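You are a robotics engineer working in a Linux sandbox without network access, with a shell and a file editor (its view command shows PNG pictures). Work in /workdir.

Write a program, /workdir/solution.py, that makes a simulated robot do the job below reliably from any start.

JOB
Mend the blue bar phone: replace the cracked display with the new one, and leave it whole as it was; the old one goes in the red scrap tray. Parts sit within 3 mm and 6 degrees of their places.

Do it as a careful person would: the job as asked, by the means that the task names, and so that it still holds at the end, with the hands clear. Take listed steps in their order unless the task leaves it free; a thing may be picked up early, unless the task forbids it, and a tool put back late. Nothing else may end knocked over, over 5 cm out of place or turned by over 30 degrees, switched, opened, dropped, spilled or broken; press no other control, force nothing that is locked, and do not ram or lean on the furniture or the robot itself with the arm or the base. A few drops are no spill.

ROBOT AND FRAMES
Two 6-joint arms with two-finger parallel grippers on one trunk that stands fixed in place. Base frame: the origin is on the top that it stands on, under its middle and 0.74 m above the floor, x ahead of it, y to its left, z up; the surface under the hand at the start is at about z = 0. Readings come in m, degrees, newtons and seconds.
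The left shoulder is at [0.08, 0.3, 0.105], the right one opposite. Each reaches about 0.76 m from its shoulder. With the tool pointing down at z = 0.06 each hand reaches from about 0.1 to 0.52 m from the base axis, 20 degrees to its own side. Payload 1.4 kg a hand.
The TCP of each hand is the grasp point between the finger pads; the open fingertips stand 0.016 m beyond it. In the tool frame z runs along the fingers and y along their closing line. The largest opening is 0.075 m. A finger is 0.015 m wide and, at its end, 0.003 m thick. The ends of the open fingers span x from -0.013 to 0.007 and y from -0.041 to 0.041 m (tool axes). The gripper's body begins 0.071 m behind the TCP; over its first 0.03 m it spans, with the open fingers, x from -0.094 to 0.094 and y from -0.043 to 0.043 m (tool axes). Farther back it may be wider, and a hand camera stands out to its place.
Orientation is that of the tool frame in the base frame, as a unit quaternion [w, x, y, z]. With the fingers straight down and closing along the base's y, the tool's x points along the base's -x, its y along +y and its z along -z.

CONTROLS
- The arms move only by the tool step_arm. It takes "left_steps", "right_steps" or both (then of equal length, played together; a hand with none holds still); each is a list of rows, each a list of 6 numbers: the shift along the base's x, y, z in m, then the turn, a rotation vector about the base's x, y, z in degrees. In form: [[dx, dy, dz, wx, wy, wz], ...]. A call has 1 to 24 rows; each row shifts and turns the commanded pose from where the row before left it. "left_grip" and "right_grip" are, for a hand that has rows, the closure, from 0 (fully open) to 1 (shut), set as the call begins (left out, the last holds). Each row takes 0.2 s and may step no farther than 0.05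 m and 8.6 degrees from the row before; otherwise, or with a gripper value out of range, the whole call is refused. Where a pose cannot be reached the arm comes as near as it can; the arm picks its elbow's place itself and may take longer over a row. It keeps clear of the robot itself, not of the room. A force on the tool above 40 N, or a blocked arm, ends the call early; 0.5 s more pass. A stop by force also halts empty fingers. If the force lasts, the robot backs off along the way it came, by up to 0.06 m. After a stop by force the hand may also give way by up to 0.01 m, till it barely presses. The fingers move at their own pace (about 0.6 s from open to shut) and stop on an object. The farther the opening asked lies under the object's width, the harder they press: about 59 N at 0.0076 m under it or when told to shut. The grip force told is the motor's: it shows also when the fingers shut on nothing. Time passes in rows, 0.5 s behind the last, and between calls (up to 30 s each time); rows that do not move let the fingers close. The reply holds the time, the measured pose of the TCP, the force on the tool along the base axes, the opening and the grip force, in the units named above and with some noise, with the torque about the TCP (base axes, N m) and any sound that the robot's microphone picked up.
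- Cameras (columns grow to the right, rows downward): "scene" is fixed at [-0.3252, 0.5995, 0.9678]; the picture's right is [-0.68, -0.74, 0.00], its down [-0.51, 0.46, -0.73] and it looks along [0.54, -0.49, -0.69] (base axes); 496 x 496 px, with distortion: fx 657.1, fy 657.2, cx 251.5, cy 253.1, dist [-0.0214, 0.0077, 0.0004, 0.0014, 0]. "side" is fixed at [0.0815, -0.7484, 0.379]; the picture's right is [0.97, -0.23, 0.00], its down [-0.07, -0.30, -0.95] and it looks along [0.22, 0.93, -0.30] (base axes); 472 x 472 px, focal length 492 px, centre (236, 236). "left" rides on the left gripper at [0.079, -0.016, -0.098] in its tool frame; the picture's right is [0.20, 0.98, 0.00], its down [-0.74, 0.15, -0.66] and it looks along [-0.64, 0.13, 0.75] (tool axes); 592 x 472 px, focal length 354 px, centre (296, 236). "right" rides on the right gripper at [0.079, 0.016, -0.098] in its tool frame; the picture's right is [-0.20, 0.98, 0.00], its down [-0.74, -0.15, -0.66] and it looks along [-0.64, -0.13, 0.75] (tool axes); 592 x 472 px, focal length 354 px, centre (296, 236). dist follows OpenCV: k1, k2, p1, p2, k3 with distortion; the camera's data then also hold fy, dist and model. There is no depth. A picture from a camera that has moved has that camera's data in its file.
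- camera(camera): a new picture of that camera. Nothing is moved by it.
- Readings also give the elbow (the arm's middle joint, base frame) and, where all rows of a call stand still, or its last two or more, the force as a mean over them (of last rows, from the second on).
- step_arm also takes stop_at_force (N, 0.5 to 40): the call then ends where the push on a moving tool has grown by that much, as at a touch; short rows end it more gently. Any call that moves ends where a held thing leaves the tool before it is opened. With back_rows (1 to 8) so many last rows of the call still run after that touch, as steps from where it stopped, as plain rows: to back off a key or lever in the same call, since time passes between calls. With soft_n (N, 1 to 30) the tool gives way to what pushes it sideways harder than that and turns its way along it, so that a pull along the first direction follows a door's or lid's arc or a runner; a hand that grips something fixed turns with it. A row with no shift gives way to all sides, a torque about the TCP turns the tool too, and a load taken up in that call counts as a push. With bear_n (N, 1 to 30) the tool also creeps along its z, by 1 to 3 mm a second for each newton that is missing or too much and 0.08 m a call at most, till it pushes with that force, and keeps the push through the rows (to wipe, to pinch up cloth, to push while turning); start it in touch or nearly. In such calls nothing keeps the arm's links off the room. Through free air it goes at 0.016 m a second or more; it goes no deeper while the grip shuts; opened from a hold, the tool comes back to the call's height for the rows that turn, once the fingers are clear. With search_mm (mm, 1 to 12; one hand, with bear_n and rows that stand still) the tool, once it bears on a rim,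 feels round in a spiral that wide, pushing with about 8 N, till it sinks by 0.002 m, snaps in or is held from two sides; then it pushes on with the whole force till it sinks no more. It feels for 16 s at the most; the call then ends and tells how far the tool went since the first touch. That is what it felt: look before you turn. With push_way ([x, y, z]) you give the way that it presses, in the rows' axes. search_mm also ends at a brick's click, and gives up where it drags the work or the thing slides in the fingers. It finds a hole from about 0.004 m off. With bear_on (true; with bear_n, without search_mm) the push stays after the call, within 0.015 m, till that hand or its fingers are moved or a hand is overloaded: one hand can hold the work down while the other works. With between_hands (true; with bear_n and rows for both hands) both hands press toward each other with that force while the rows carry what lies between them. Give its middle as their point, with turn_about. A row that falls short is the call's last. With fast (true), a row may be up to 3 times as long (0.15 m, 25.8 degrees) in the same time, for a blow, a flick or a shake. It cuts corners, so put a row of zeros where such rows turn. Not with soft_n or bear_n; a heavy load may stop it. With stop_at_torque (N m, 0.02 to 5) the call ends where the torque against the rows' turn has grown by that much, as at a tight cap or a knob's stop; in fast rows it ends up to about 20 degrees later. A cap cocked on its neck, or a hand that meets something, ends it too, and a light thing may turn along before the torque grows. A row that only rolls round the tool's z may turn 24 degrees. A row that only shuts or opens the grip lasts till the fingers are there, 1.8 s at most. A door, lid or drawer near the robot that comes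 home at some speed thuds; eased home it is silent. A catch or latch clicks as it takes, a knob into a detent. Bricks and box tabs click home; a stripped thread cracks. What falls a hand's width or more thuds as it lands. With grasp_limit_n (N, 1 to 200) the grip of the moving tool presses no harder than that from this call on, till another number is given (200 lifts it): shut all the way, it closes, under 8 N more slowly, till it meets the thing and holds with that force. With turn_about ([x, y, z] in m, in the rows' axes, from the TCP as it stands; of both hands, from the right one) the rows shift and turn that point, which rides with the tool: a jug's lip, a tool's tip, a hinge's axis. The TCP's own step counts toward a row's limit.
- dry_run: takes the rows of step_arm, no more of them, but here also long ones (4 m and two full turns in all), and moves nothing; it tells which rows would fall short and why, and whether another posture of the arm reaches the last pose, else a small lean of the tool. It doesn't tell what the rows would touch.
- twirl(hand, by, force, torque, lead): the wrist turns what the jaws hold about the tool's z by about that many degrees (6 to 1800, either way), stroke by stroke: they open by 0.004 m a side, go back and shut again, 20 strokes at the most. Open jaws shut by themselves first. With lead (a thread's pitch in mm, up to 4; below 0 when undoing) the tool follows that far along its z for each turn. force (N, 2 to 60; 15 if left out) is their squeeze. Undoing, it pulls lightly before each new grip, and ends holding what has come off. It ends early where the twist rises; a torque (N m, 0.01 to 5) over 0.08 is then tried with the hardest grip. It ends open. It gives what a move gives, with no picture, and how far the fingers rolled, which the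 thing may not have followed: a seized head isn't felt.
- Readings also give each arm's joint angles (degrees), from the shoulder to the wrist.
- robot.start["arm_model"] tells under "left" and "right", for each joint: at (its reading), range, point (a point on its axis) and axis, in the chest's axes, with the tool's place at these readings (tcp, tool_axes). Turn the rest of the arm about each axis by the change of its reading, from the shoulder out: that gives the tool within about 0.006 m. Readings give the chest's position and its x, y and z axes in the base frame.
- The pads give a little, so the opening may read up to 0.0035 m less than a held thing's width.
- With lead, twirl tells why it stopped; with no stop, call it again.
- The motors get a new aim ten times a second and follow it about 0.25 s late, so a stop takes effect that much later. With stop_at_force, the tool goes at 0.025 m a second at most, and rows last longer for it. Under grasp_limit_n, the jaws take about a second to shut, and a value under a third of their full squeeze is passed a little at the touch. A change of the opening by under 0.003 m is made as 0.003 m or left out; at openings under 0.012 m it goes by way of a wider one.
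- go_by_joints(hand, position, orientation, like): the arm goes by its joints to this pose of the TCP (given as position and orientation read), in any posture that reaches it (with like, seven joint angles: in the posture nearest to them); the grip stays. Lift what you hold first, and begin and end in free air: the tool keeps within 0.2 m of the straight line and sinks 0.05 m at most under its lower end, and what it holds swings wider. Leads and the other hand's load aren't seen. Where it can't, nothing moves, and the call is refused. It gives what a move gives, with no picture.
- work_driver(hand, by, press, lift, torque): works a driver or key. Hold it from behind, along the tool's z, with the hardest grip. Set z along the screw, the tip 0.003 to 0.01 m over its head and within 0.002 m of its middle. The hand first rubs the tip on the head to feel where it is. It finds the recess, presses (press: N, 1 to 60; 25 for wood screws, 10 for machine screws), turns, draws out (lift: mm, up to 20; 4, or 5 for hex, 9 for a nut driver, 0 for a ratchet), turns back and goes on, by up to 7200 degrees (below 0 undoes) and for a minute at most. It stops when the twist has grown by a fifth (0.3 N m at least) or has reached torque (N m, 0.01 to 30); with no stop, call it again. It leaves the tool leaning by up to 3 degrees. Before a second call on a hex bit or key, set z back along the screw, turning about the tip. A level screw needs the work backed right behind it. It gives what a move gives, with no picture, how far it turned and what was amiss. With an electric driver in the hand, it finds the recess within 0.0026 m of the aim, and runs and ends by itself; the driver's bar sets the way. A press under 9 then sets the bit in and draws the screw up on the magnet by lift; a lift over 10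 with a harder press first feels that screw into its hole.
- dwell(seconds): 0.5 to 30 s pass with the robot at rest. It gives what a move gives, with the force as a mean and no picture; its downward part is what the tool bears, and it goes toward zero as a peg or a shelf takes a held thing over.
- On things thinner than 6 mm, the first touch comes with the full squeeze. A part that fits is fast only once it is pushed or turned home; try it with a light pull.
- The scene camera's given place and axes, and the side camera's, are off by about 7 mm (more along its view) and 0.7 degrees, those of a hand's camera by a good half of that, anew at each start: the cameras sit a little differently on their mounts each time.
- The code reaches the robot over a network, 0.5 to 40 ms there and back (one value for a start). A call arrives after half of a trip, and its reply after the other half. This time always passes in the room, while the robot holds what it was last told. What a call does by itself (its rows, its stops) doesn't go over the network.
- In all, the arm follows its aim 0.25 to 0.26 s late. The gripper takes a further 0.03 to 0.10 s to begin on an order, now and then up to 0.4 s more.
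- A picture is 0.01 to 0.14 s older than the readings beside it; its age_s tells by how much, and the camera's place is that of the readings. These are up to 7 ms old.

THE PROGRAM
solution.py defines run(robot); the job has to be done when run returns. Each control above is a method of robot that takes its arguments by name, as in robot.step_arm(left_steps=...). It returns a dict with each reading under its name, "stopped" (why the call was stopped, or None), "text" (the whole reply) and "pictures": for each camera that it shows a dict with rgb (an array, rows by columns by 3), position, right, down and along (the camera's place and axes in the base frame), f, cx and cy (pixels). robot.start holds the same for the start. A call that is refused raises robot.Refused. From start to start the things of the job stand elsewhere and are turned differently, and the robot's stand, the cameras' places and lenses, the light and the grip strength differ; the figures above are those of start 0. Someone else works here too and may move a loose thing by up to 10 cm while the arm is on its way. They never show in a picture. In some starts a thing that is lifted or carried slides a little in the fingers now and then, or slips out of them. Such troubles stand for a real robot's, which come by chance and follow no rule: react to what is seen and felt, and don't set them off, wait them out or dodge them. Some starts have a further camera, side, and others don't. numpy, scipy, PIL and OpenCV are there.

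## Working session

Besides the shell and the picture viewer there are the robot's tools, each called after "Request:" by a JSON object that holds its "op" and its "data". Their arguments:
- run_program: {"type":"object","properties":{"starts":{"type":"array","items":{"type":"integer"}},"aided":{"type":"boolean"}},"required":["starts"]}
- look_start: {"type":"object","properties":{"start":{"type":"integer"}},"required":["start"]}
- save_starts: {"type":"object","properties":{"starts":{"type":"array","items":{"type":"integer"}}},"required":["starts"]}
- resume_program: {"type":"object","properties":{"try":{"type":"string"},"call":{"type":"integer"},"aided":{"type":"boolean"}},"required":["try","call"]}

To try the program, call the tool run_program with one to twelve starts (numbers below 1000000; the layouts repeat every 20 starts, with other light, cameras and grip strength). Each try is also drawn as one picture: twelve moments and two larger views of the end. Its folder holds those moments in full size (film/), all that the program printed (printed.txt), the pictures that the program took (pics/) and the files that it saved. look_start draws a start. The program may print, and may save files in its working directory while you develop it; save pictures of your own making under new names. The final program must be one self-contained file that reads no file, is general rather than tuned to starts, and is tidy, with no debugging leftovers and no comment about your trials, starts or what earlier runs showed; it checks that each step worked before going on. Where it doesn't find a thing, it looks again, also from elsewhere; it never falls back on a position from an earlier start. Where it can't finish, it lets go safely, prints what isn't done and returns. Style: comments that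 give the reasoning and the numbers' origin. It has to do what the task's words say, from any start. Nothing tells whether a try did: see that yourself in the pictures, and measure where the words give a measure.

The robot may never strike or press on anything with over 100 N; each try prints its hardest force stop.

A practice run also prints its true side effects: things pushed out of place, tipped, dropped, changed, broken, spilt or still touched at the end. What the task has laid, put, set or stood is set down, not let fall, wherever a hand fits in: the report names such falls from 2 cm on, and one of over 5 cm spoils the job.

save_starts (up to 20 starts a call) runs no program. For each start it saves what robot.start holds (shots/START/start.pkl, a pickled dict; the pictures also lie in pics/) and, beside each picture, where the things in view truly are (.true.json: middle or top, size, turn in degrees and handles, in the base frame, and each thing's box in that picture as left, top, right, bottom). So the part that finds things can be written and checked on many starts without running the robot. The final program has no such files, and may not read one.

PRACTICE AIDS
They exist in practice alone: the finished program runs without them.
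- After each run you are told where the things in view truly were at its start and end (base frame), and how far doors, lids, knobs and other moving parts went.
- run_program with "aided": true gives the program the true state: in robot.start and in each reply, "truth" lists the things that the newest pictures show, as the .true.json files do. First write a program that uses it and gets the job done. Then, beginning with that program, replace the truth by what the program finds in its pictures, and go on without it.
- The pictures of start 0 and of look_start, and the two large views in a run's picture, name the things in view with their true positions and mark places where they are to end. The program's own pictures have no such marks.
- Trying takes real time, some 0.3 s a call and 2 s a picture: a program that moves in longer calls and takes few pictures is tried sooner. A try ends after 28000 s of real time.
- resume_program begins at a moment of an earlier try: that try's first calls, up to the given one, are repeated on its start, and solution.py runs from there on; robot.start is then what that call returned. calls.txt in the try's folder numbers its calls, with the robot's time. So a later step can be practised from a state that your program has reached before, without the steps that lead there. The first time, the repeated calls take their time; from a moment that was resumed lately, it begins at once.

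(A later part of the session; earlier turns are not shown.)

```bash
cd /workdir/runs; F='reaches\|route str\|would fall\|nudge\|relax\|settle\|see phone'; for s in 42 39; do echo == $s; grep -v "$F" 036_start$s/log.txt | sed -n '/RIM earp/,$p' | cut -c1-175 | head -62; done
```

```text
== 42
 344   421 RIM earpiece [0.3 2.6 0.5 0.0 0.0 0.7]
 346   421    plan right grasp(-0 0 18.5 y0 t0.0) -> frame (363 -127 23.3 y1 t0.0)
 346   421 pick  right earpiece (-0 0 18.5 y0 t0.0)
 348   425    grip [33.8] -> 34.3 at (337 -144 94.9 y-0 t0.4)
 349   425    #65 see earpiec ok 0.90/0.47/41 (364 -130 22.2 y-0 t0.3) derr [0.0 -0.0 0.0 -0.0 -0.0 0.0] true(358 -130 23 y0 t0)
 349   425    #65 see earpiec ok 0.88/0.37/25 (363 -130 23.2 y-0 t0.8) derr [0.0 -0.0 0.0 -0.0 -0.0 -0.0] true(358 -130 23 y0 t0)
 351   432    grip [29.8] -> 29.3 at (362 -131 51.1 y-0 t0.8)
 352   432    #66 see earpiec ok 0.87/0.33/25 (363 -130 23.2 y1 t0.3) derr [-0.0 0.0 0.0 0.0 0.0 -0.0] true(358 -130 23 y0 t0)
 352   432    #66 see earpiec ok 0.87/0.33/25 (363 -130 23.2 y0 t0.2) derr [-0.0 0.0 0.0 0.0 0.0 0.0] true(358 -130 23 y0 t0)
 357   438    #67 see earpiec ok 0.80/0.35/25 (363 -130 23.2 y-1 t1.5) derr [-0.1 0.0 -0.1 0.0 0.0 -0.0] true(358 -130 23 y0 t0)
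 357   438    #67 see earpiec ok 0.82/0.33/25 (363 -130 23.5 y-1 t2.3) derr [-0.0 0.0 -0.0 0.0 0.0 -0.0] true(358 -130 23 y0 t0)
 360   443    #68 see earpiec ok 0.80/0.58/22 (363 -130 23.5 y-2 t2.5) derr [-0.1 0.0 -0.1 0.0 0.0 -0.0] true(358 -130 23 y0 t0)
 360   443    #68 see earpiec ok 0.80/0.56/25 (363 -130 23.5 y-2 t2.7) derr [-0.0 0.0 -0.0 0.0 0.0 -0.0] true(358 -130 23 y0 t0)
 361   448    grip [0.0 15.0] -> 19.2 at (362 -130 41.9 y-1 t2.1)
 362   449    grip [0.0 15.0] -> 19.2 at (362 -130 41.9 y-1 t2.1)
 364   450    #69 see earpiec ok 1.00/0.92/4 in hand [-1.1 0.4 -15.4 -1.0 -0.3 2.8]
 382   456    touch_down lag 6.9 f [-0.1 -0.2 3.0] miss [-0.4 0.0 25.9 -0.0 -0.0 -0.1]
 384   458    grip [28.2] -> 28.3 at (361 -131 41.8 y-1 t2.1)
 387   461 park  right
== 39
 270   430 RIM earpiece [-0.7 2.9 0.5 0.0 0.0 2.9]
 272   430    plan right grasp(-0 0 18.5 y0 t0.0) -> frame (308 -84 23.3 y0 t0.0)
 272   430 pick  right earpiece (-0 0 18.5 y0 t0.0)
 274   434    grip [33.8] -> 33.3 at (284 -106 96.3 y-3 t0.3)
 275   434    #55 see earpiec ok 1.00/0.00/1 (308 -86 22.8 y-3 t0.3) derr [-0.1 -0.0 -0.1 -0.0 0.1 0.0] true(308 -80 23 y0 t0)
 275   434    #55 see earpiec ok 1.00/0.00/1 (308 -86 23.3 y-3 t0.7) derr [-0.0 -0.0 -0.0 -0.0 0.0 0.0] true(308 -80 23 y0 t0)
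 277   438    grip [29.8] -> 29.3 at (307 -88 53.0 y-3 t0.7)
 278   438    #56 see earpiec ok 0.98/0.00/1 (308 -86 23.3 y-3 t0.7) derr [-0.1 0.0 -0.2 0.0 0.0 0.0] true(308 -80 23 y0 t0)
 278   438    #56 see earpiec ok 0.98/0.00/1 (308 -86 23.3 y-3 t0.6) derr [-0.0 0.0 -0.0 0.0 0.0 0.0] true(308 -80 23 y0 t0)
 282   443    #57 see earpiec ok 0.96/0.00/1 (308 -86 23.3 y-3 t0.6) derr [-0.0 0.0 -0.1 0.0 0.0 0.0] true(308 -80 23 y0 t0)
 282   443    #57 see earpiec ok 0.96/0.00/1 (308 -86 23.3 y-3 t0.6) derr [-0.0 0.0 -0.0 0.0 0.0 0.0] true(308 -80 23 y0 t0)
 283   447    grip [0.0 15.0] -> 19.4 at (308 -87 41.4 y-3 t0.5)
 284   448    grip [0.0 15.0] -> 19.4 at (308 -87 41.4 y-3 t0.5)
 286   450    #58 see earpiec ok 1.00/0.00/1 in hand [-0.9 0.1 -18.0 0.1 -0.0 0.2]
 287   450    plan right grasp(1 -0 18.0 y-0 t0.1) -> frame (308 -84 23.3 y0 t0.0)
 287   450 insert  right earpiece
 287   450    skim [29 29]
 289   451    #59 see frame ok 0.83/0.80/25 (256 -84 16.3 y-3 t0.0) derr [0.2 -0.1 1.0 0.8 -0.6 -0.1] true(256 -80 16 y0 t0)
 289   451    #59 see earpiec ok 1.00/0.00/1 in hand [-0.9 0.1 -18.0 0.1 -0.0 0.3]
 291   452    #60 see frame ok 0.84/0.52/25 (256 -84 16.3 y-3 t0.0) derr [0.3 0.1 0.1 0.5 0.1 0.1] true(256 -80 16 y0 t0)
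 291   452    #60 see earpiec ok 0.85/0.44/22 in hand [-0.9 0.2 -18.0 0.2 -0.1 0.4]
 298   458    touch_down lag 4.6 f [-0.1 -0.1 3.6] miss [-0.1 0.0 1.8 -0.1 0.1 -0.1]
 299   458    #61 see frame ok 0.88/0.76/25 (256 -84 16.3 y-3 t0.0) derr [-1.3 0.7 0.4 0.1 0.5 0.4] true(256 -80 16 y0 t0)
 299   458    #61 see earpiec ok 1.00/0.00/1 in hand [-0.8 0.1 -18.0 0.2 -0.1 0.1]
 299   458    misfit earpiec [1.48 2.17] [-1.48 0.65 2.12 -0.05 0.56 -0.02] TRUE rel [-0.4 1.1 3.0] tilt 2 z [0.023, 0.029]
 310   468    touch_down lag 5.9 f [3.3 1.0 2.9] miss [0.3 -0.2 2.4 0.1 -0.0 -0.1]
 311   468    #62 see frame ok 0.88/0.65/25 (256 -84 16.3 y-3 t0.0) derr [0.7 0.1 -0.1 0.5 -0.1 -0.2] true(256 -80 16 y0 t0)
 311   468    #62 see earpiec ok 0.94/0.58/25 in hand [-0.9 0.2 -18.0 0.3 -0.1 0.5]
 311   468    misfit earpiec [1.03 2.43] [1.00 0.08 2.30 0.71 -0.13 0.17] TRUE rel [1.6 0.1 3.0] tilt 2 z [0.023, 0.029]
 321   476    touch_down lag 4.3 f [0.7 0.5 3.3] miss [-0.1 0.5 2.1 0.1 -0.2 0.3]
 322   476    #63 see frame ok 0.86/0.59/25 (256 -84 16.3 y-3 t0.0) derr [0.2 -0.5 0.0 -0.5 0.2 -0.3] true(256 -80 16 y0 t0)
 322   476    #63 see earpiec ok 0.79/0.73/25 in hand [-0.9 0.1 -18.0 0.3 -0.1 1.0]
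 322   476    misfit earpiec [0.17 2.20] [0.04 -0.14 2.14 -0.30 -0.08 0.45] TRUE rel [0.6 0.1 2.0] tilt 2 z [0.023, 0.029]
 324   480    grip [28.4] -> 28.4 at (309 -84 43.8 y-1 t0.6)
 327   482 RIM done
 327   482 check  earpiece
 331   494    grip [75.0] -> 75.1 at (300 -47 74.9 y100 t0.1)
 332   494    #65 see frame ok 0.94/0.90/25 (256 -84 16.3 y-3 t0.0) derr [5.3 3.2 1.8 0.1 -0.1 0.3] true(256 -80 16 y0 t0)
 332   494    misfit earpiec [2.37 0.00] [0.38 2.25 0.00 0.00 0.00 1.62] TRUE rel [-0.1 3.0 2.0] tilt 3 z [0.023, 0.028]
 332   494    confirm #65 earpiece False score 1.00
 332   494    #65 see earpiec ok 1.00/0.56/5 (309 -85 25.7 y-1 t1.1) derr [0.0 0.0 -0.0 0.0 0.0 -0.0] true(308 -77 23 y2 t3)
 332   494    #65 see earpiec ok 1.00/0.00/1 (309 -84 23.2 y-1 t0.3) derr [-0.0 -0.0 -0.0 -0.0 0.0 0.0] true(308 -77 23 y2 t3)
 332   494    misfit earpiec [2.39 0.49] [0.35 2.27 0.44 -0.23 0.15 1.65] TRUE rel [-0.1 3.0 2.0] tilt 3 z [0.023, 0.028]
 332   494    judge earpiece table TRUE rel [-0.1 3.0 2.0] tilt 3 z [0.023, 0.028]
 332   494 RIM call key strip [0.0 -1.8 0.5 0.0 0.0 -0.5]
 334   494    plan right grasp(-0 0 18.5 y0 t0.0) -> frame (250 -85 23.3 y-3 t0.0)
 334   494 pick  right call key strip (-0 0 18.5 y0 t0.0)
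 337   508    grip [55.8] -> 56.0 at (230 -106 96.2 y-3 t0.0)
 338   508    #66 see call ke ok 0.94/0.66/41 (251 -84 21.0 y-4 t1.7) derr [-0.1 -0.0 -0.3 -0.0 0.1 -0.0] true(250 -80 23 y0 t0)
 338   508    #66 see call ke ok 1.00/0.00/1 (250 -83 23.7 y-3 t1.0) derr [0.0 -0.0 0.0 -0.0 -0.0 -0.0] true(250 -80 23 y0 t0)
 340   512    grip [51.8] -> 51.9 at (249 -85 54.6 y-3 t1.1)
 341   512    #67 see call ke ok 0.90/0.70/25 (249 -83 24.1 y-2 t2.8) derr [-0.1 0.0 -0.3 0.0 0.1 0.0] true(250 -80 23 y0 t0)
 341   512    #67 see call ke ok 0.91/0.66/25 (249 -83 24.2 y-2 t2.6) derr [-0.0 0.0 -0.0 0.0 0.0 0.0] true(250 -80 23 y0 t0)
 347   518    #68 see call ke ok 0.96/0.50/9 (251 -83 23.4 y-3 t1.2) derr [0.3 -0.1 0.7 -0.0 -0.2 -0.0] true(250 -80 23 y0 t0)
 347   518    #68 see call ke ok 0.94/0.55/25 (250 -83 23.3 y-2 t1.7) derr [0.0 -0.0 0.0 -0.0 -0.0 -0.0] true(250 -80 23 y0 t0)
 352   522    #69 see call ke ok 0.93/0.53/25 (250 -83 24.3 y-3 t2.0) derr [0.3 -0.1 0.7 -0.0 -0.2 -0.0] true(250 -80 23 y0 t0)
 352   522    #69 see call ke ok 0.83/0.76/25 (250 -84 23.6 y-4 t2.9) derr [0.0 -0.0 0.0 -0.0 -0.0 0.0] true(250 -80 23 y0 t0)
 355   526    #70 see call ke ok 0.84/0.56/25 (250 -83 24.1 y-5 t3.3) derr [0.1 -0.0 0.3 -0.0 -0.1 0.0] true(250 -80 23 y0 t0)
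 355   526    #70 see call ke ok 0.86/0.68/25 (249 -83 24.3 y-3 t2.8) derr [0.0 -0.0 0.0 -0.0 -0.0 0.0] true(250 -80 23 y0 t0)
 356   532    grip [0.0 15.0] -> 41.2 at (251 -83 42.7 y-4 t2.4)
 357   533    grip [0.0 15.0] -> 41.2 at (251 -83 42.7 y-4 t2.4)
 359   535    #71 see call ke ok 0.95/0.00/1 in hand [-0.6 0.0 -19.2 1.1 0.6 1.0]
```

```bash
cd /workdir/runs; F='reaches\|route str\|would fall\|nudge\|relax\|settle\|see phone\|skim\|grip \[[3-7]'; for s in 43; do echo == $s; grep -v "$F" 036_start$s/log.txt | sed -n '/RIM earp/,$p' | grep -v 'see.* ok.*true' | cut -c1-150 | head -90; done
```

```text
== 43
 386   464 RIM earpiece [0.4 -2.7 0.5 0.0 0.0 -0.8]
 388   464    plan right grasp(-0 0 18.5 y0 t0.0) -> frame (403 -83 23.3 y-2 t0.0)
 388   464 pick  right earpiece (-0 0 18.5 y0 t0.0)
 393   472    grip [29.8] -> 29.4 at (402 -82 53.2 y-1 t0.4)
 414   494    grip [0.0 15.0] -> 22.4 at (403 -81 40.3 y1 t0.2)
 415   496    grip [29.8] -> 29.4 at (402 -80 40.4 y1 t0.4)
 415   496 MISHAP the fingers missed the earpiece
 417   496    plan right grasp(-0 -0 19.0 y90 t0.0) -> frame (403 -83 23.3 y-2 t0.0)
 417   496 pick  right earpiece (-0 -0 19.0 y90 t0.0)
 420   508    grip [22.1] -> 22.4 at (376 -95 97.4 y90 t0.2)
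 423   515    grip [18.1] -> 18.5 at (402 -81 55.7 y89 t2.4)
 439   536    grip [0.0 15.0] -> 7.0 at (404 -82 42.2 y89 t0.7)
 440   538    grip [0.0 15.0] -> 7.0 at (404 -82 42.2 y89 t0.7)
 442   539    #74 see earpiec ok 0.79/0.00/13 in hand [-0.3 -0.8 -18.8 0.1 -0.2 -89.7]
 443   539    plan right grasp(-1 0 18.8 y90 t0.2) -> frame (403 -83 23.3 y-2 t0.0)
 443   539 insert  right earpiece
 445   541    #75 see earpiec ok 0.83/0.67/25 in hand [-0.3 -0.8 -18.8 0.2 -0.3 -89.7]
 447   543    #76 see earpiec ok 0.86/0.78/25 in hand [-0.2 -0.8 -18.8 0.3 -0.4 -90.0]
 458   552    touch_down lag 4.0 f [-2.6 -2.1 0.0] miss [0.2 -0.1 0.0 0.1 0.1 -0.3]
 459   552    #77 see earpiec NO 0.49/0.45/25 in hand [-0.2 -0.8 -18.8 0.3 -0.4 -90.0]
 459   552 MISHAP the earpiece is not where it was
 460   552    plan right grasp(-1 0 18.8 y90 t0.5) -> frame (403 -83 23.3 y-2 t0.0)
 460   552 insert  right earpiece
 462   554    #78 see earpiec ok 0.84/0.53/25 in hand [-2.1 -0.3 -15.9 0.3 -0.3 -93.8]
 464   556    #79 see earpiec ok 0.91/0.80/25 in hand [-0.2 -0.6 -18.9 0.3 -0.4 -94.9]
 478   567    touch_down lag 4.0 f [0.6 0.6 2.3] miss [-0.6 -0.8 0.3 -0.1 0.1 -0.2]
 479   567    #80 see earpiec ok 0.91/0.50/25 in hand [-0.2 -0.6 -18.9 0.3 -0.4 -94.9]
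 479   567    misfit earpiec [1.48 0.78] [-1.46 -1.02 0.74 -0.22 0.03 -0.11] TRUE rel [-1.5 -1.3 3.0] tilt 2 z [0.023, 0.029]
 494   579    touch_down lag 5.1 f [2.5 2.0 3.5] miss [-0.3 1.6 0.5 0.2 -0.0 0.4]
 495   579    #81 see earpiec ok 0.88/0.47/25 in hand [-0.3 -0.5 -18.9 0.2 -0.3 -96.3]
 495   579    misfit earpiec [1.50 0.26] [0.08 1.42 0.24 0.08 0.05 -1.04] TRUE rel [-0.5 0.7 4.0] tilt 1 z [0.023, 0.028]
 514   595    touch_down lag 6.4 f [-3.9 -1.9 1.1] miss [0.6 -0.8 -0.5 0.2 -0.3 -0.1]
 515   595    #82 see earpiec ok 0.88/0.84/25 in hand [-0.2 -0.5 -18.9 0.3 -0.3 -96.9]
 515   595    misfit earpiec [0.91 1.49] [0.86 0.77 1.42 -0.11 -0.73 -0.27] TRUE rel [0.5 0.7 5.0] tilt 1 z [0.023, 0.028]
 528   605    touch_down lag 7.1 f [0.0 0.6 1.5] miss [0.7 -0.0 2.0 0.1 -0.1 0.0]
 529   605    #83 see earpiec ok 0.84/0.40/25 in hand [-0.3 -0.5 -18.9 0.2 -0.3 -96.7]
 529   605    misfit earpiec [1.18 1.72] [0.69 -1.17 1.69 0.15 -0.12 -0.11] TRUE rel [0.5 -1.3 5.0] tilt 1 z [0.023, 0.028]
 540   615    touch_down lag 5.2 f [0.2 -1.3 1.8] miss [0.8 -0.1 1.5 0.1 -0.0 -0.1]
 541   615    #84 see earpiec ok 0.88/0.76/25 in hand [-0.3 -0.4 -18.9 0.2 -0.3 -97.4]
 541   615    misfit earpiec [0.87 1.62] [0.73 -0.51 1.60 -0.06 0.12 -0.81] TRUE rel [0.5 -0.3 5.0] tilt 1 z [0.023, 0.028]
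 562   632    touch_down lag 9.4 f [0.2 0.5 3.3] miss [0.8 -0.1 1.5 0.1 -0.0 -0.2]
 563   632    #85 see earpiec ok 0.88/0.80/25 in hand [-0.3 -0.5 -18.9 0.2 -0.2 -97.5]
 563   632    misfit earpiec [1.04 1.60] [1.01 0.85 1.57 0.09 -0.24 -0.17] TRUE rel [0.5 0.7 6.0] tilt 1 z [0.023, 0.028]
 572   640    touch_down lag 5.9 f [3.7 3.6 3.9] miss [0.9 -0.2 2.0 0.2 -0.2 -0.2]
 573   640    #86 see earpiec ok 0.88/0.76/25 in hand [-0.3 -0.5 -18.9 0.1 -0.1 -97.5]
 573   640    misfit earpiec [0.47 1.61] [0.17 -0.45 1.60 -0.01 0.13 -0.29] TRUE rel [-0.5 -0.3 6.0] tilt 1 z [0.023, 0.028]
 575   644    grip [16.0] -> 16.1 at (403 -83 43.7 y96 t0.2)
 578   646 RIM done
 578   646 check  earpiece
 582   650    misfit earpiec [2.47 0.00] [0.41 -2.04 0.00 0.00 0.00 5.53] TRUE rel [-0.1 -3.0 5.0] tilt 3 z [0.023, 0.028]
 582   650    confirm #88 earpiece False score 1.00
 582   650    misfit earpiec [3.04 1.22] [0.32 -2.59 0.70 -2.96 -0.10 5.63] TRUE rel [-0.1 -3.0 5.0] tilt 3 z [0.023, 0.028]
 582   650    judge earpiece table TRUE rel [-0.1 -3.0 5.0] tilt 3 z [0.023, 0.028]
 582   650 RIM call key strip [0.0 -2.7 0.5 0.0 0.0 2.8]
 584   650    plan right grasp(-0 0 18.5 y0 t0.0) -> frame (345 -83 23.3 y2 t0.0)
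 584   650 pick  right call key strip (-0 0 18.5 y0 t0.0)
 601   686    grip [0.0 15.0] -> 41.3 at (344 -80 42.3 y-0 t1.5)
 602   688    grip [0.0 15.0] -> 41.3 at (344 -80 42.3 y-0 t1.5)
 605   690    #93 see call ke ok 0.99/0.00/1 in hand [0.7 -0.1 -18.9 -0.6 0.6 -0.3]
 606   690    plan right grasp(-1 -0 18.9 y0 t0.8) -> frame (345 -83 23.3 y2 t0.0)
 606   690 insert  right call key strip
 608   691    #94 see call ke ok 0.96/0.00/1 in hand [0.7 -0.0 -18.9 -0.0 0.5 -0.0]
 610   692    #95 see call ke ok 0.99/0.00/1 in hand [0.7 -0.1 -18.9 -0.6 0.4 -0.3]
 619   699    touch_down lag 5.4 f [1.4 0.8 3.4] miss [-0.1 1.2 1.0 0.3 -0.5 0.2]
 620   699    #96 see call ke ok 0.94/0.81/25 in hand [0.8 -0.1 -18.9 -0.6 0.4 0.2]
 620   699    misfit call ke [0.98 1.53] [0.60 0.89 1.31 0.45 -0.45 0.65] TRUE rel [1.0 0.7 3.0] tilt 2 z [0.024, 0.031]
 631   708    touch_down lag 4.7 f [-2.0 -0.8 2.0] miss [-0.1 0.6 0.9 -0.1 0.0 -0.1]
 632   708    #97 see call ke ok 0.91/0.82/25 in hand [0.9 -0.2 -18.9 -1.0 0.4 -0.3]
 632   708    misfit call ke [1.50 1.28] [-0.65 1.44 1.02 -0.66 0.12 -0.47] TRUE rel [0.0 1.7 2.0] tilt 1 z [0.024, 0.031]
 645   718    touch_down lag 5.6 f [-1.6 -1.4 2.3] miss [-0.4 -0.2 1.2 -0.1 0.2 -0.0]
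 646   718    #98 see call ke ok 0.94/0.85/25 in hand [0.8 -0.2 -18.9 -1.9 0.5 -1.1]
 646   718    misfit call ke [0.93 1.69] [-0.67 -0.40 1.28 -1.00 0.34 -0.72] TRUE rel [0.0 -0.3 3.0] tilt 1 z [0.024, 0.031]
 659   728    touch_down lag 4.4 f [0.4 -0.1 1.9] miss [-0.1 0.0 1.6 0.1 -0.0 0.1]
 660   728    #99 see call ke ok 0.96/0.78/15 in hand [0.8 -0.1 -18.9 -0.5 0.5 0.4]
 660   728    misfit call ke [0.59 2.26] [0.09 -0.27 1.63 1.67 -0.13 1.35] TRUE rel [1.0 -0.3 3.0] tilt 2 z [0.023, 0.032]
 670   736    touch_down lag 5.6 f [-1.3 -0.9 1.9] miss [-0.6 0.2 1.1 0.2 -0.1 0.2]
 671   736    #100 see call ke ok 0.96/0.78/20 in hand [0.8 -0.1 -18.9 -1.3 0.6 -0.2]
 671   736    misfit call ke [0.79 1.27] [-0.71 0.39 1.14 -0.32 -0.11 -0.23] TRUE rel [0.0 0.7 2.0] tilt 1 z [0.024, 0.031]
 681   744    touch_down lag 4.3 f [-1.2 0.0 0.9] miss [0.2 0.6 1.3 0.1 -0.1 0.0]
 682   744    #101 see call ke ok 0.96/0.81/15 in hand [0.8 -0.2 -18.9 -1.4 0.6 -0.3]
 682   744    misfit call ke [1.56 1.09] [0.17 1.55 1.06 -0.06 -0.05 0.01] TRUE rel [1.0 1.7 3.0] tilt 1 z [0.023, 0.031]
 694   753    touch_down lag 5.0 f [1.3 1.0 4.0] miss [0.3 0.5 1.0 0.1 -0.0 0.0]
 695   753    #102 see call ke ok 0.94/0.81/25 in hand [0.8 0.0 -18.9 0.3 0.7 1.2]
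 695   753    misfit call ke [1.11 1.77] [0.44 -0.91 1.17 1.62 0.12 1.43] TRUE rel [1.0 -1.3 3.0] tilt 1 z [0.024, 0.031]
 705   761    touch_down lag 4.9 f [-3.6 -1.6 1.0] miss [0.5 -0.5 0.4 0.1 -0.1 0.2]
 706   761    #103 see call ke ok 0.89/0.78/25 in hand [0.8 -0.1 -18.9 -0.5 0.7 0.3]
 706   761    misfit call ke [1.62 0.63] [0.44 1.53 0.36 -0.69 -0.16 -0.65] TRUE rel [1.0 1.7 1.0] tilt 1 z [0.023, 0.03]
 720   772    touch_down lag 5.1 f [0.5 0.4 3.0] miss [0.1 -0.0 0.6 0.2 0.2 0.5]
 721   772    #104 see call ke ok 0.94/0.81/25 in hand [0.8 -0.1 -18.9 -0.8 0.8 0.2]
 721   772    misfit call ke [1.48 0.91] [-0.41 -1.43 0.84 -0.08 0.30 0.39] TRUE rel [0.0 -1.3 3.0] tilt 0 z [0.024, 0.03]
```

```bash
cd /workdir/runs; F='reaches\|route str\|would fall\|nudge\|relax\|settle\|see phone\|skim\|grip \[[3-7]'; for s in 38 39 43; do echo == $s; grep -c 'RIM' 036_start$s/log.txt; grep 'RIM\|MISHAP\|judge\|^ *[0-9]* *[0-9]* \(pick\|lay\|insert\)' 036_start$s/log.txt | sed -n '/RIM earp/,$p' | cut -c11-80 | uniq -c | awk '{$1=$1};1' | head -36 | tr '\n' ';'; echo; done;  grep -v "$F" 036_start39/log.txt | tail -22 | cut -c1-150
```

```text
== 38
5
1 RIM earpiece [0.3 2.3 0.5 0.0 0.0 1.9];1 pick right earpiece (-0 0 18.5 y0 t0.0);1 insert right earpiece;1 MISHAP the earpiece is not where it was;1 insert right earpiece;1 RIM done;1 judge earpiece table TRUE rel [-2.1 3.0 6.0] tilt 8 z [0.022, 0.02;1 RIM call key strip [0.0 2.1 0.5 0.0 0.0 0.4];1 pick right call key strip (-0 0 18.5 y0 t0.0);1 insert right call key strip;1 MISHAP the call key strip does not go in;1 insert right call key strip;1 RIM done;1 judge call key strip table TRUE rel [-1.0 2.0 1.0] tilt 1 z [0.023;1 RIM keypad [-0.3 -2.1 0.5 0.0 0.0 0.6];1 pick right keypad (-0 0 18.5 y0 t0.0);1 insert right keypad;1 MISHAP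 the keypad does not go in;1 insert right keypad;1 MISHAP the keypad is not where it was;1 insert right keypad;1 MISHAP the frame is not where it was;1 lay right keypad table (130 -37 0.0 y89 t0.0);1 pick left keypad (0 -0 18.5 y-180 t0.0);1 insert left keypad;1 MISHAP the frame is not where it was;1 insert left keypad;1 MISHAP the frame is not where it was;1 insert left keypad;1 MISHAP the frame is not where it was;1 insert left keypad;1 MISHAP the frame is not where it was;1 insert left keypad;1 MISHAP the frame is not where it was;1 insert left keypad;1 MISHAP the frame is not where it was;
== 39
6
1 RIM earpiece [-0.7 2.9 0.5 0.0 0.0 2.9];1 pick right earpiece (-0 0 18.5 y0 t0.0);1 insert right earpiece;1 RIM done;1 judge earpiece table TRUE rel [-0.1 3.0 2.0] tilt 3 z [0.023, 0.02;1 RIM call key strip [0.0 -1.8 0.5 0.0 0.0 -0.5];1 pick right call key strip (-0 0 18.5 y0 t0.0);1 insert right call key strip;1 RIM done;1 judge call key strip table TRUE rel [0.0 -2.0 0.0] tilt 1 z [0.023;1 RIM keypad [-0.9 1.8 0.5 0.0 0.0 1.8];1 pick right keypad (-0 0 18.5 y0 t0.0);1 insert right keypad;1 RIM done;1 judge keypad frame TRUE rel [0.0 2.0 2.0] tilt 1 z [0.023, 0.03];1 judge keypad table TRUE rel [0.0 2.0 2.0] tilt 1 z [0.023, 0.03];1 pick right keypad (-0 0 18.5 y0 t0.0);1 insert right keypad;1 MISHAP the keypad does not go in;1 insert right keypad;1 judge keypad frame TRUE rel [0.0 0.0 0.0] tilt 0 z [0.023, 0.029];1 pick right call key strip (-0 0 18.5 y0 t0.0);
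== 43
5
1 RIM earpiece [0.4 -2.7 0.5 0.0 0.0 -0.8];1 pick right earpiece (-0 0 18.5 y0 t0.0);1 MISHAP the fingers missed the earpiece;1 pick right earpiece (-0 -0 19.0 y90 t0.0);1 insert right earpiece;1 MISHAP the earpiece is not where it was;1 insert right earpiece;1 RIM done;1 judge earpiece table TRUE rel [-0.1 -3.0 5.0] tilt 3 z [0.023, 0.0;1 RIM call key strip [0.0 -2.7 0.5 0.0 0.0 2.8];1 pick right call key strip (-0 0 18.5 y0 t0.0);1 insert right call key strip;1 MISHAP the call key strip does not go in;1 insert right call key strip;1 RIM done;1 judge call key strip table TRUE rel [1.0 -2.0 2.0] tilt 1 z [0.023;1 RIM keypad [0.7 -2.4 0.5 0.0 0.0 -1.9];1 pick right keypad (-0 0 18.5 y0 t0.0);1 insert right keypad;1 MISHAP the frame is not where it was;1 insert right keypad;1 MISHAP the frame is not where it was;1 insert right keypad;1 MISHAP the keypad is not where it was;1 insert right keypad;1 MISHAP the frame is not where it was;1 lay right keypad table (235 -13 0.0 y-2 t0.0);1 pick left keypad (-3 0 19.1 y0 t10.0);1 insert left keypad;1 MISHAP the keypad does not go in;1 insert left keypad;1 MISHAP the keypad does not go in;1 lay left keypad table (235 -13 0.0 y-3 t0.0);1 pick right keypad (-5 0 19.2 y0 t20.0);1 insert right keypad;1 MISHAP the frame is not where it was;
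 845   938    touch_down lag 4.4 f [-0.8 -0.1 3.6] miss [-0.3 -0.0 -0.2 -0.0 -0.0 -0.0]
 846   938    #124 see frame ok 0.74/0.71/25 (256 -84 16.3 y-3 t0.0) derr [0.2 -0.4 0.1 0.0 0.1 0.1] true(256 -80 16 y0 t0)
 846   938    #124 see keypad ok 1.00/0.00/1 in hand [1.0 -0.2 -18.6 -0.6 -0.9 -0.3]
 846   938    misfit keypad [0.54 0.18] [-0.09 0.50 -0.10 -0.23 -0.00 -0.13] TRUE rel [0.0 1.0 0.0] tilt 1 z [0.023, 0.03]
 851   944 check  keypad
 856   954    #126 see frame ok 0.73/0.71/25 (256 -84 16.3 y-3 t0.0) derr [6.2 3.3 0.6 0.3 0.0 -0.2] true(256 -80 16 y0 t0)
 856   954    misfit keypad [0.98 0.00] [-0.43 0.95 0.00 0.00 0.00 -0.10] TRUE rel [0.0 0.0 0.0] tilt 0 z [0.023, 0.029]
 856   954    confirm #126 keypad True score 0.97
 856   954    judge keypad frame TRUE rel [0.0 0.0 0.0] tilt 0 z [0.023, 0.029]
 858   954    plan right grasp(-0 0 18.5 y0 t0.0) -> frame (250 -84 22.8 y-3 t0.0)
 858   954 pick  right call key strip (-0 0 18.5 y0 t0.0)
 861   962    #127 see call ke ok 1.00/0.00/1 (249 -86 24.0 y-3 t1.5) derr [-0.1 -0.0 -0.3 -0.0 0.1 -0.0] true(250 -82 23 y0 t1)
 861   962    #127 see call ke ok 1.00/0.00/1 (250 -85 23.8 y-3 t0.9) derr [-0.0 -0.0 -0.0 -0.0 0.0 -0.0] true(250 -82 23 y0 t1)
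 864   965    #128 see call ke ok 0.94/0.60/25 (251 -86 23.5 y-4 t2.6) derr [0.2 -0.0 0.4 -0.0 -0.1 0.0] true(250 -82 23 y0 t1)
 864   965    #128 see call ke ok 0.95/0.61/18 (250 -86 23.9 y-4 t3.3) derr [0.0 -0.0 0.0 -0.0 -0.0 0.0] true(250 -82 23 y0 t1)
 869   972    #129 see call ke ok 0.94/0.72/25 (250 -86 24.7 y-3 t2.9) derr [0.2 -0.1 0.6 -0.0 -0.1 0.0] true(250 -82 23 y0 t1)
 869   972    #129 see call ke ok 0.91/0.71/25 (250 -86 23.6 y-3 t3.0) derr [0.0 -0.0 0.0 -0.0 -0.0 0.0] true(250 -82 23 y0 t1)
 870   977    grip [0.0 15.0] -> 41.2 at (252 -82 42.0 y-4 t3.1)
 871   978    grip [0.0 15.0] -> 41.2 at (252 -82 42.0 y-4 t3.1)
 873   980    #130 see call ke ok 0.91/0.64/25 in hand [-2.8 0.6 -15.3 2.9 0.1 0.8]
 890   986    touch_down lag 7.0 f [1.0 0.9 5.9] miss [0.5 -0.2 25.9 -0.1 0.0 0.0]
 895   991 park  right
```

```bash
cd /workdir/runs; awk '$1>=610 && $1<=662' 036_start43/log.txt | grep 'nudge\|see frame\|settle\|touch' | cut -c1-120 | sed 's/   */ /g' | head -50
```

```text
 610 692 #95 see frame ok 1.00/0.00/1 (351 -80 16.3 y-1 t0.0) derr [0.1 -0.5 -0.3 0.1 0.1 -0.1] true(356 -80 16 y0 
 611 693 nudge [-0.5 -0.5 -0.8 -0.4 -0.0 -0.1] cmd [1.6 0.8 1.3 0.4 -0.2 0.0]
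 611 693 settle [-0.5 -0.5 -0.8 -0.4 -0.0 -0.1]
 612 694 nudge [0.1 -0.5 3.4 0.1 -0.0 -0.2] cmd [1.5 1.3 1.3 0.3 -0.3 0.3]
 613 695 nudge [-0.1 0.8 2.7 0.1 -0.1 0.2] cmd [1.6 0.5 0.7 0.2 -0.1 0.1]
 614 695 nudge [0.8 0.2 2.9 0.2 -0.2 0.1] cmd [0.8 0.3 -0.8 0.0 0.1 0.0]
 615 696 nudge [0.1 -0.1 2.0 -0.0 0.1 0.0] cmd [0.7 0.4 -1.2 0.1 -0.1 -0.1]
 616 697 nudge [0.3 -0.0 2.0 -0.1 -0.0 0.0] cmd [0.4 0.4 -2.5 0.1 -0.1 -0.1]
 617 698 nudge [0.9 0.7 1.0 0.1 -0.1 0.0] cmd [-0.5 -0.3 -2.8 0.0 0.1 -0.1]
 618 698 nudge [1.3 -0.2 0.8 0.2 -0.5 0.1] cmd [-1.8 -0.1 -3.9 -0.2 0.5 -0.1]
 619 699 nudge [-0.1 1.2 1.0 0.3 -0.5 0.2] cmd [-1.7 -1.3 -5.4 -0.5 1.0 -0.3]
 619 699 touch_down lag 5.4 f [1.4 0.8 3.4] miss [-0.1 1.2 1.0 0.3 -0.5 0.2]
 620 699 #96 see frame ok 0.98/0.00/1 (351 -80 16.3 y-1 t0.0) derr [0.4 -0.4 0.3 0.1 0.0 0.1] true(356 -80 16 y0 t0
 622 701 nudge [0.4 -0.3 0.2 0.1 0.0 0.3] cmd [0.9 1.3 2.2 -0.0 -0.4 -0.4]
 622 701 settle [0.4 -0.3 0.2 0.1 0.0 0.3]
 623 702 nudge [1.0 0.3 6.3 -0.2 -0.2 -0.2] cmd [-0.1 1.0 0.3 0.2 -0.1 -0.3]
 624 703 nudge [0.0 0.5 5.1 -0.2 -0.1 -0.2] cmd [-0.1 0.5 0.2 0.4 -0.0 -0.1]
 625 703 nudge [-0.3 0.0 4.4 0.1 0.1 -0.3] cmd [0.2 0.5 -0.4 0.3 -0.2 0.2]
 626 704 nudge [-0.4 0.0 1.4 0.1 -0.1 0.1] cmd [0.6 0.5 1.3 0.2 -0.0 0.2]
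 627 705 nudge [-0.5 0.4 1.5 0.1 -0.1 0.1] cmd [1.1 0.1 -0.1 0.1 0.1 0.1]
 628 706 nudge [0.1 0.3 1.3 0.2 -0.1 0.1] cmd [1.0 -0.2 -1.2 -0.2 0.1 -0.0]
 629 706 nudge [0.2 -0.2 1.0 0.1 0.0 -0.0] cmd [0.8 -0.0 -2.2 -0.2 0.1 -0.0]
 630 707 nudge [0.2 0.1 0.8 0.1 0.0 -0.0] cmd [0.6 -0.1 -3.3 -0.3 0.1 -0.0]
 631 708 nudge [-0.1 0.6 0.9 -0.1 0.0 -0.1] cmd [0.7 -0.7 -4.7 -0.2 0.1 -0.0]
 631 708 touch_down lag 4.7 f [-2.0 -0.8 2.0] miss [-0.1 0.6 0.9 -0.1 0.0 -0.1]
 632 708 #97 see frame ok 1.00/0.00/1 (351 -80 16.3 y-1 t0.0) derr [-0.7 0.9 0.1 -0.2 0.0 0.1] true(356 -80 16 y0 t
 634 710 nudge [-0.1 0.8 -0.5 -0.2 0.2 -0.0] cmd [1.7 -1.6 3.1 0.5 -0.6 0.0]
 635 711 nudge [0.4 -0.3 -0.4 -0.2 0.2 -0.0] cmd [1.3 -1.3 3.5 0.7 -0.8 0.0]
 635 711 settle [0.4 -0.3 -0.4 -0.2 0.2 -0.0]
 636 711 nudge [1.4 -0.4 5.3 0.3 -0.4 0.0] cmd [-0.1 -0.9 2.0 0.4 -0.4 0.0]
 637 712 nudge [0.0 -0.1 4.7 0.3 -0.4 0.0] cmd [-0.1 -0.8 1.3 0.1 -0.0 0.0]
 638 713 nudge [-0.9 -0.7 4.5 0.0 0.1 -0.0] cmd [0.8 -0.1 0.2 0.1 -0.1 0.0]
 639 714 nudge [0.3 0.5 4.4 0.0 -0.0 0.1] cmd [0.5 -0.6 -1.0 0.1 -0.1 -0.1]
 640 714 nudge [0.6 -0.2 3.6 0.0 -0.0 -0.0] cmd [-0.1 -0.4 -1.5 0.1 -0.1 -0.1]
 641 715 nudge [-0.9 -0.9 1.8 -0.1 0.2 -0.0] cmd [0.8 0.5 -1.0 0.2 -0.3 -0.1]
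 642 716 nudge [-0.7 0.0 1.6 0.1 -0.1 0.1] cmd [1.5 0.5 -2.1 0.1 -0.1 -0.2]
 643 716 nudge [-0.4 -0.7 1.2 0.0 -0.0 -0.0] cmd [1.9 1.2 -3.0 0.1 -0.2 -0.2]
 644 717 nudge [-0.8 0.2 1.3 0.0 0.1 0.1] cmd [2.7 1.0 -4.4 0.1 -0.3 -0.3]
 645 718 nudge [-0.4 -0.2 1.2 -0.1 0.2 -0.0] cmd [3.1 1.2 -5.6 0.2 -0.5 -0.3]
 645 718 touch_down lag 5.6 f [-1.6 -1.4 2.3] miss [-0.4 -0.2 1.2 -0.1 0.2 -0.0]
 646 718 #98 see frame ok 0.98/0.00/1 (351 -80 16.3 y-1 t0.0) derr [-0.2 -0.2 0.1 0.0 0.0 0.1] true(356 -80 16 y0 t
 648 720 nudge [0.3 0.6 0.5 -0.3 0.1 -0.0] cmd [0.8 0.4 3.3 0.5 -0.5 -0.1]
 649 721 nudge [1.7 0.4 1.7 0.1 -0.5 -0.1] cmd [-0.9 -0.0 1.6 0.3 -0.0 0.1]
 650 722 nudge [-0.8 0.1 -0.0 0.2 -0.0 0.1] cmd [-0.1 -0.1 1.6 0.1 0.0 -0.1]
 651 722 nudge [-0.8 -1.1 0.1 0.0 0.2 -0.1] cmd [0.7 1.0 1.5 0.2 -0.2 0.0]
 652 723 nudge [0.5 0.1 2.5 0.2 -0.0 -0.0] cmd [0.2 0.9 -1.0 -0.1 -0.2 0.0]
 653 724 nudge [0.0 0.8 0.8 0.2 -0.1 -0.0] cmd [0.2 0.1 -1.8 -0.3 -0.1 0.0]
 654 724 nudge [0.1 -0.5 -0.4 -0.2 -0.0 -0.0] cmd [0.1 0.6 -1.4 0.0 -0.0 0.0]
 654 724 settle [0.1 -0.5 -0.4 -0.2 -0.0 -0.0]
 655 725 nudge [0.7 0.2 3.8 0.0 -0.3 -0.0] cmd [-0.6 0.4 -1.4 -0.0 0.2 0.1]
```

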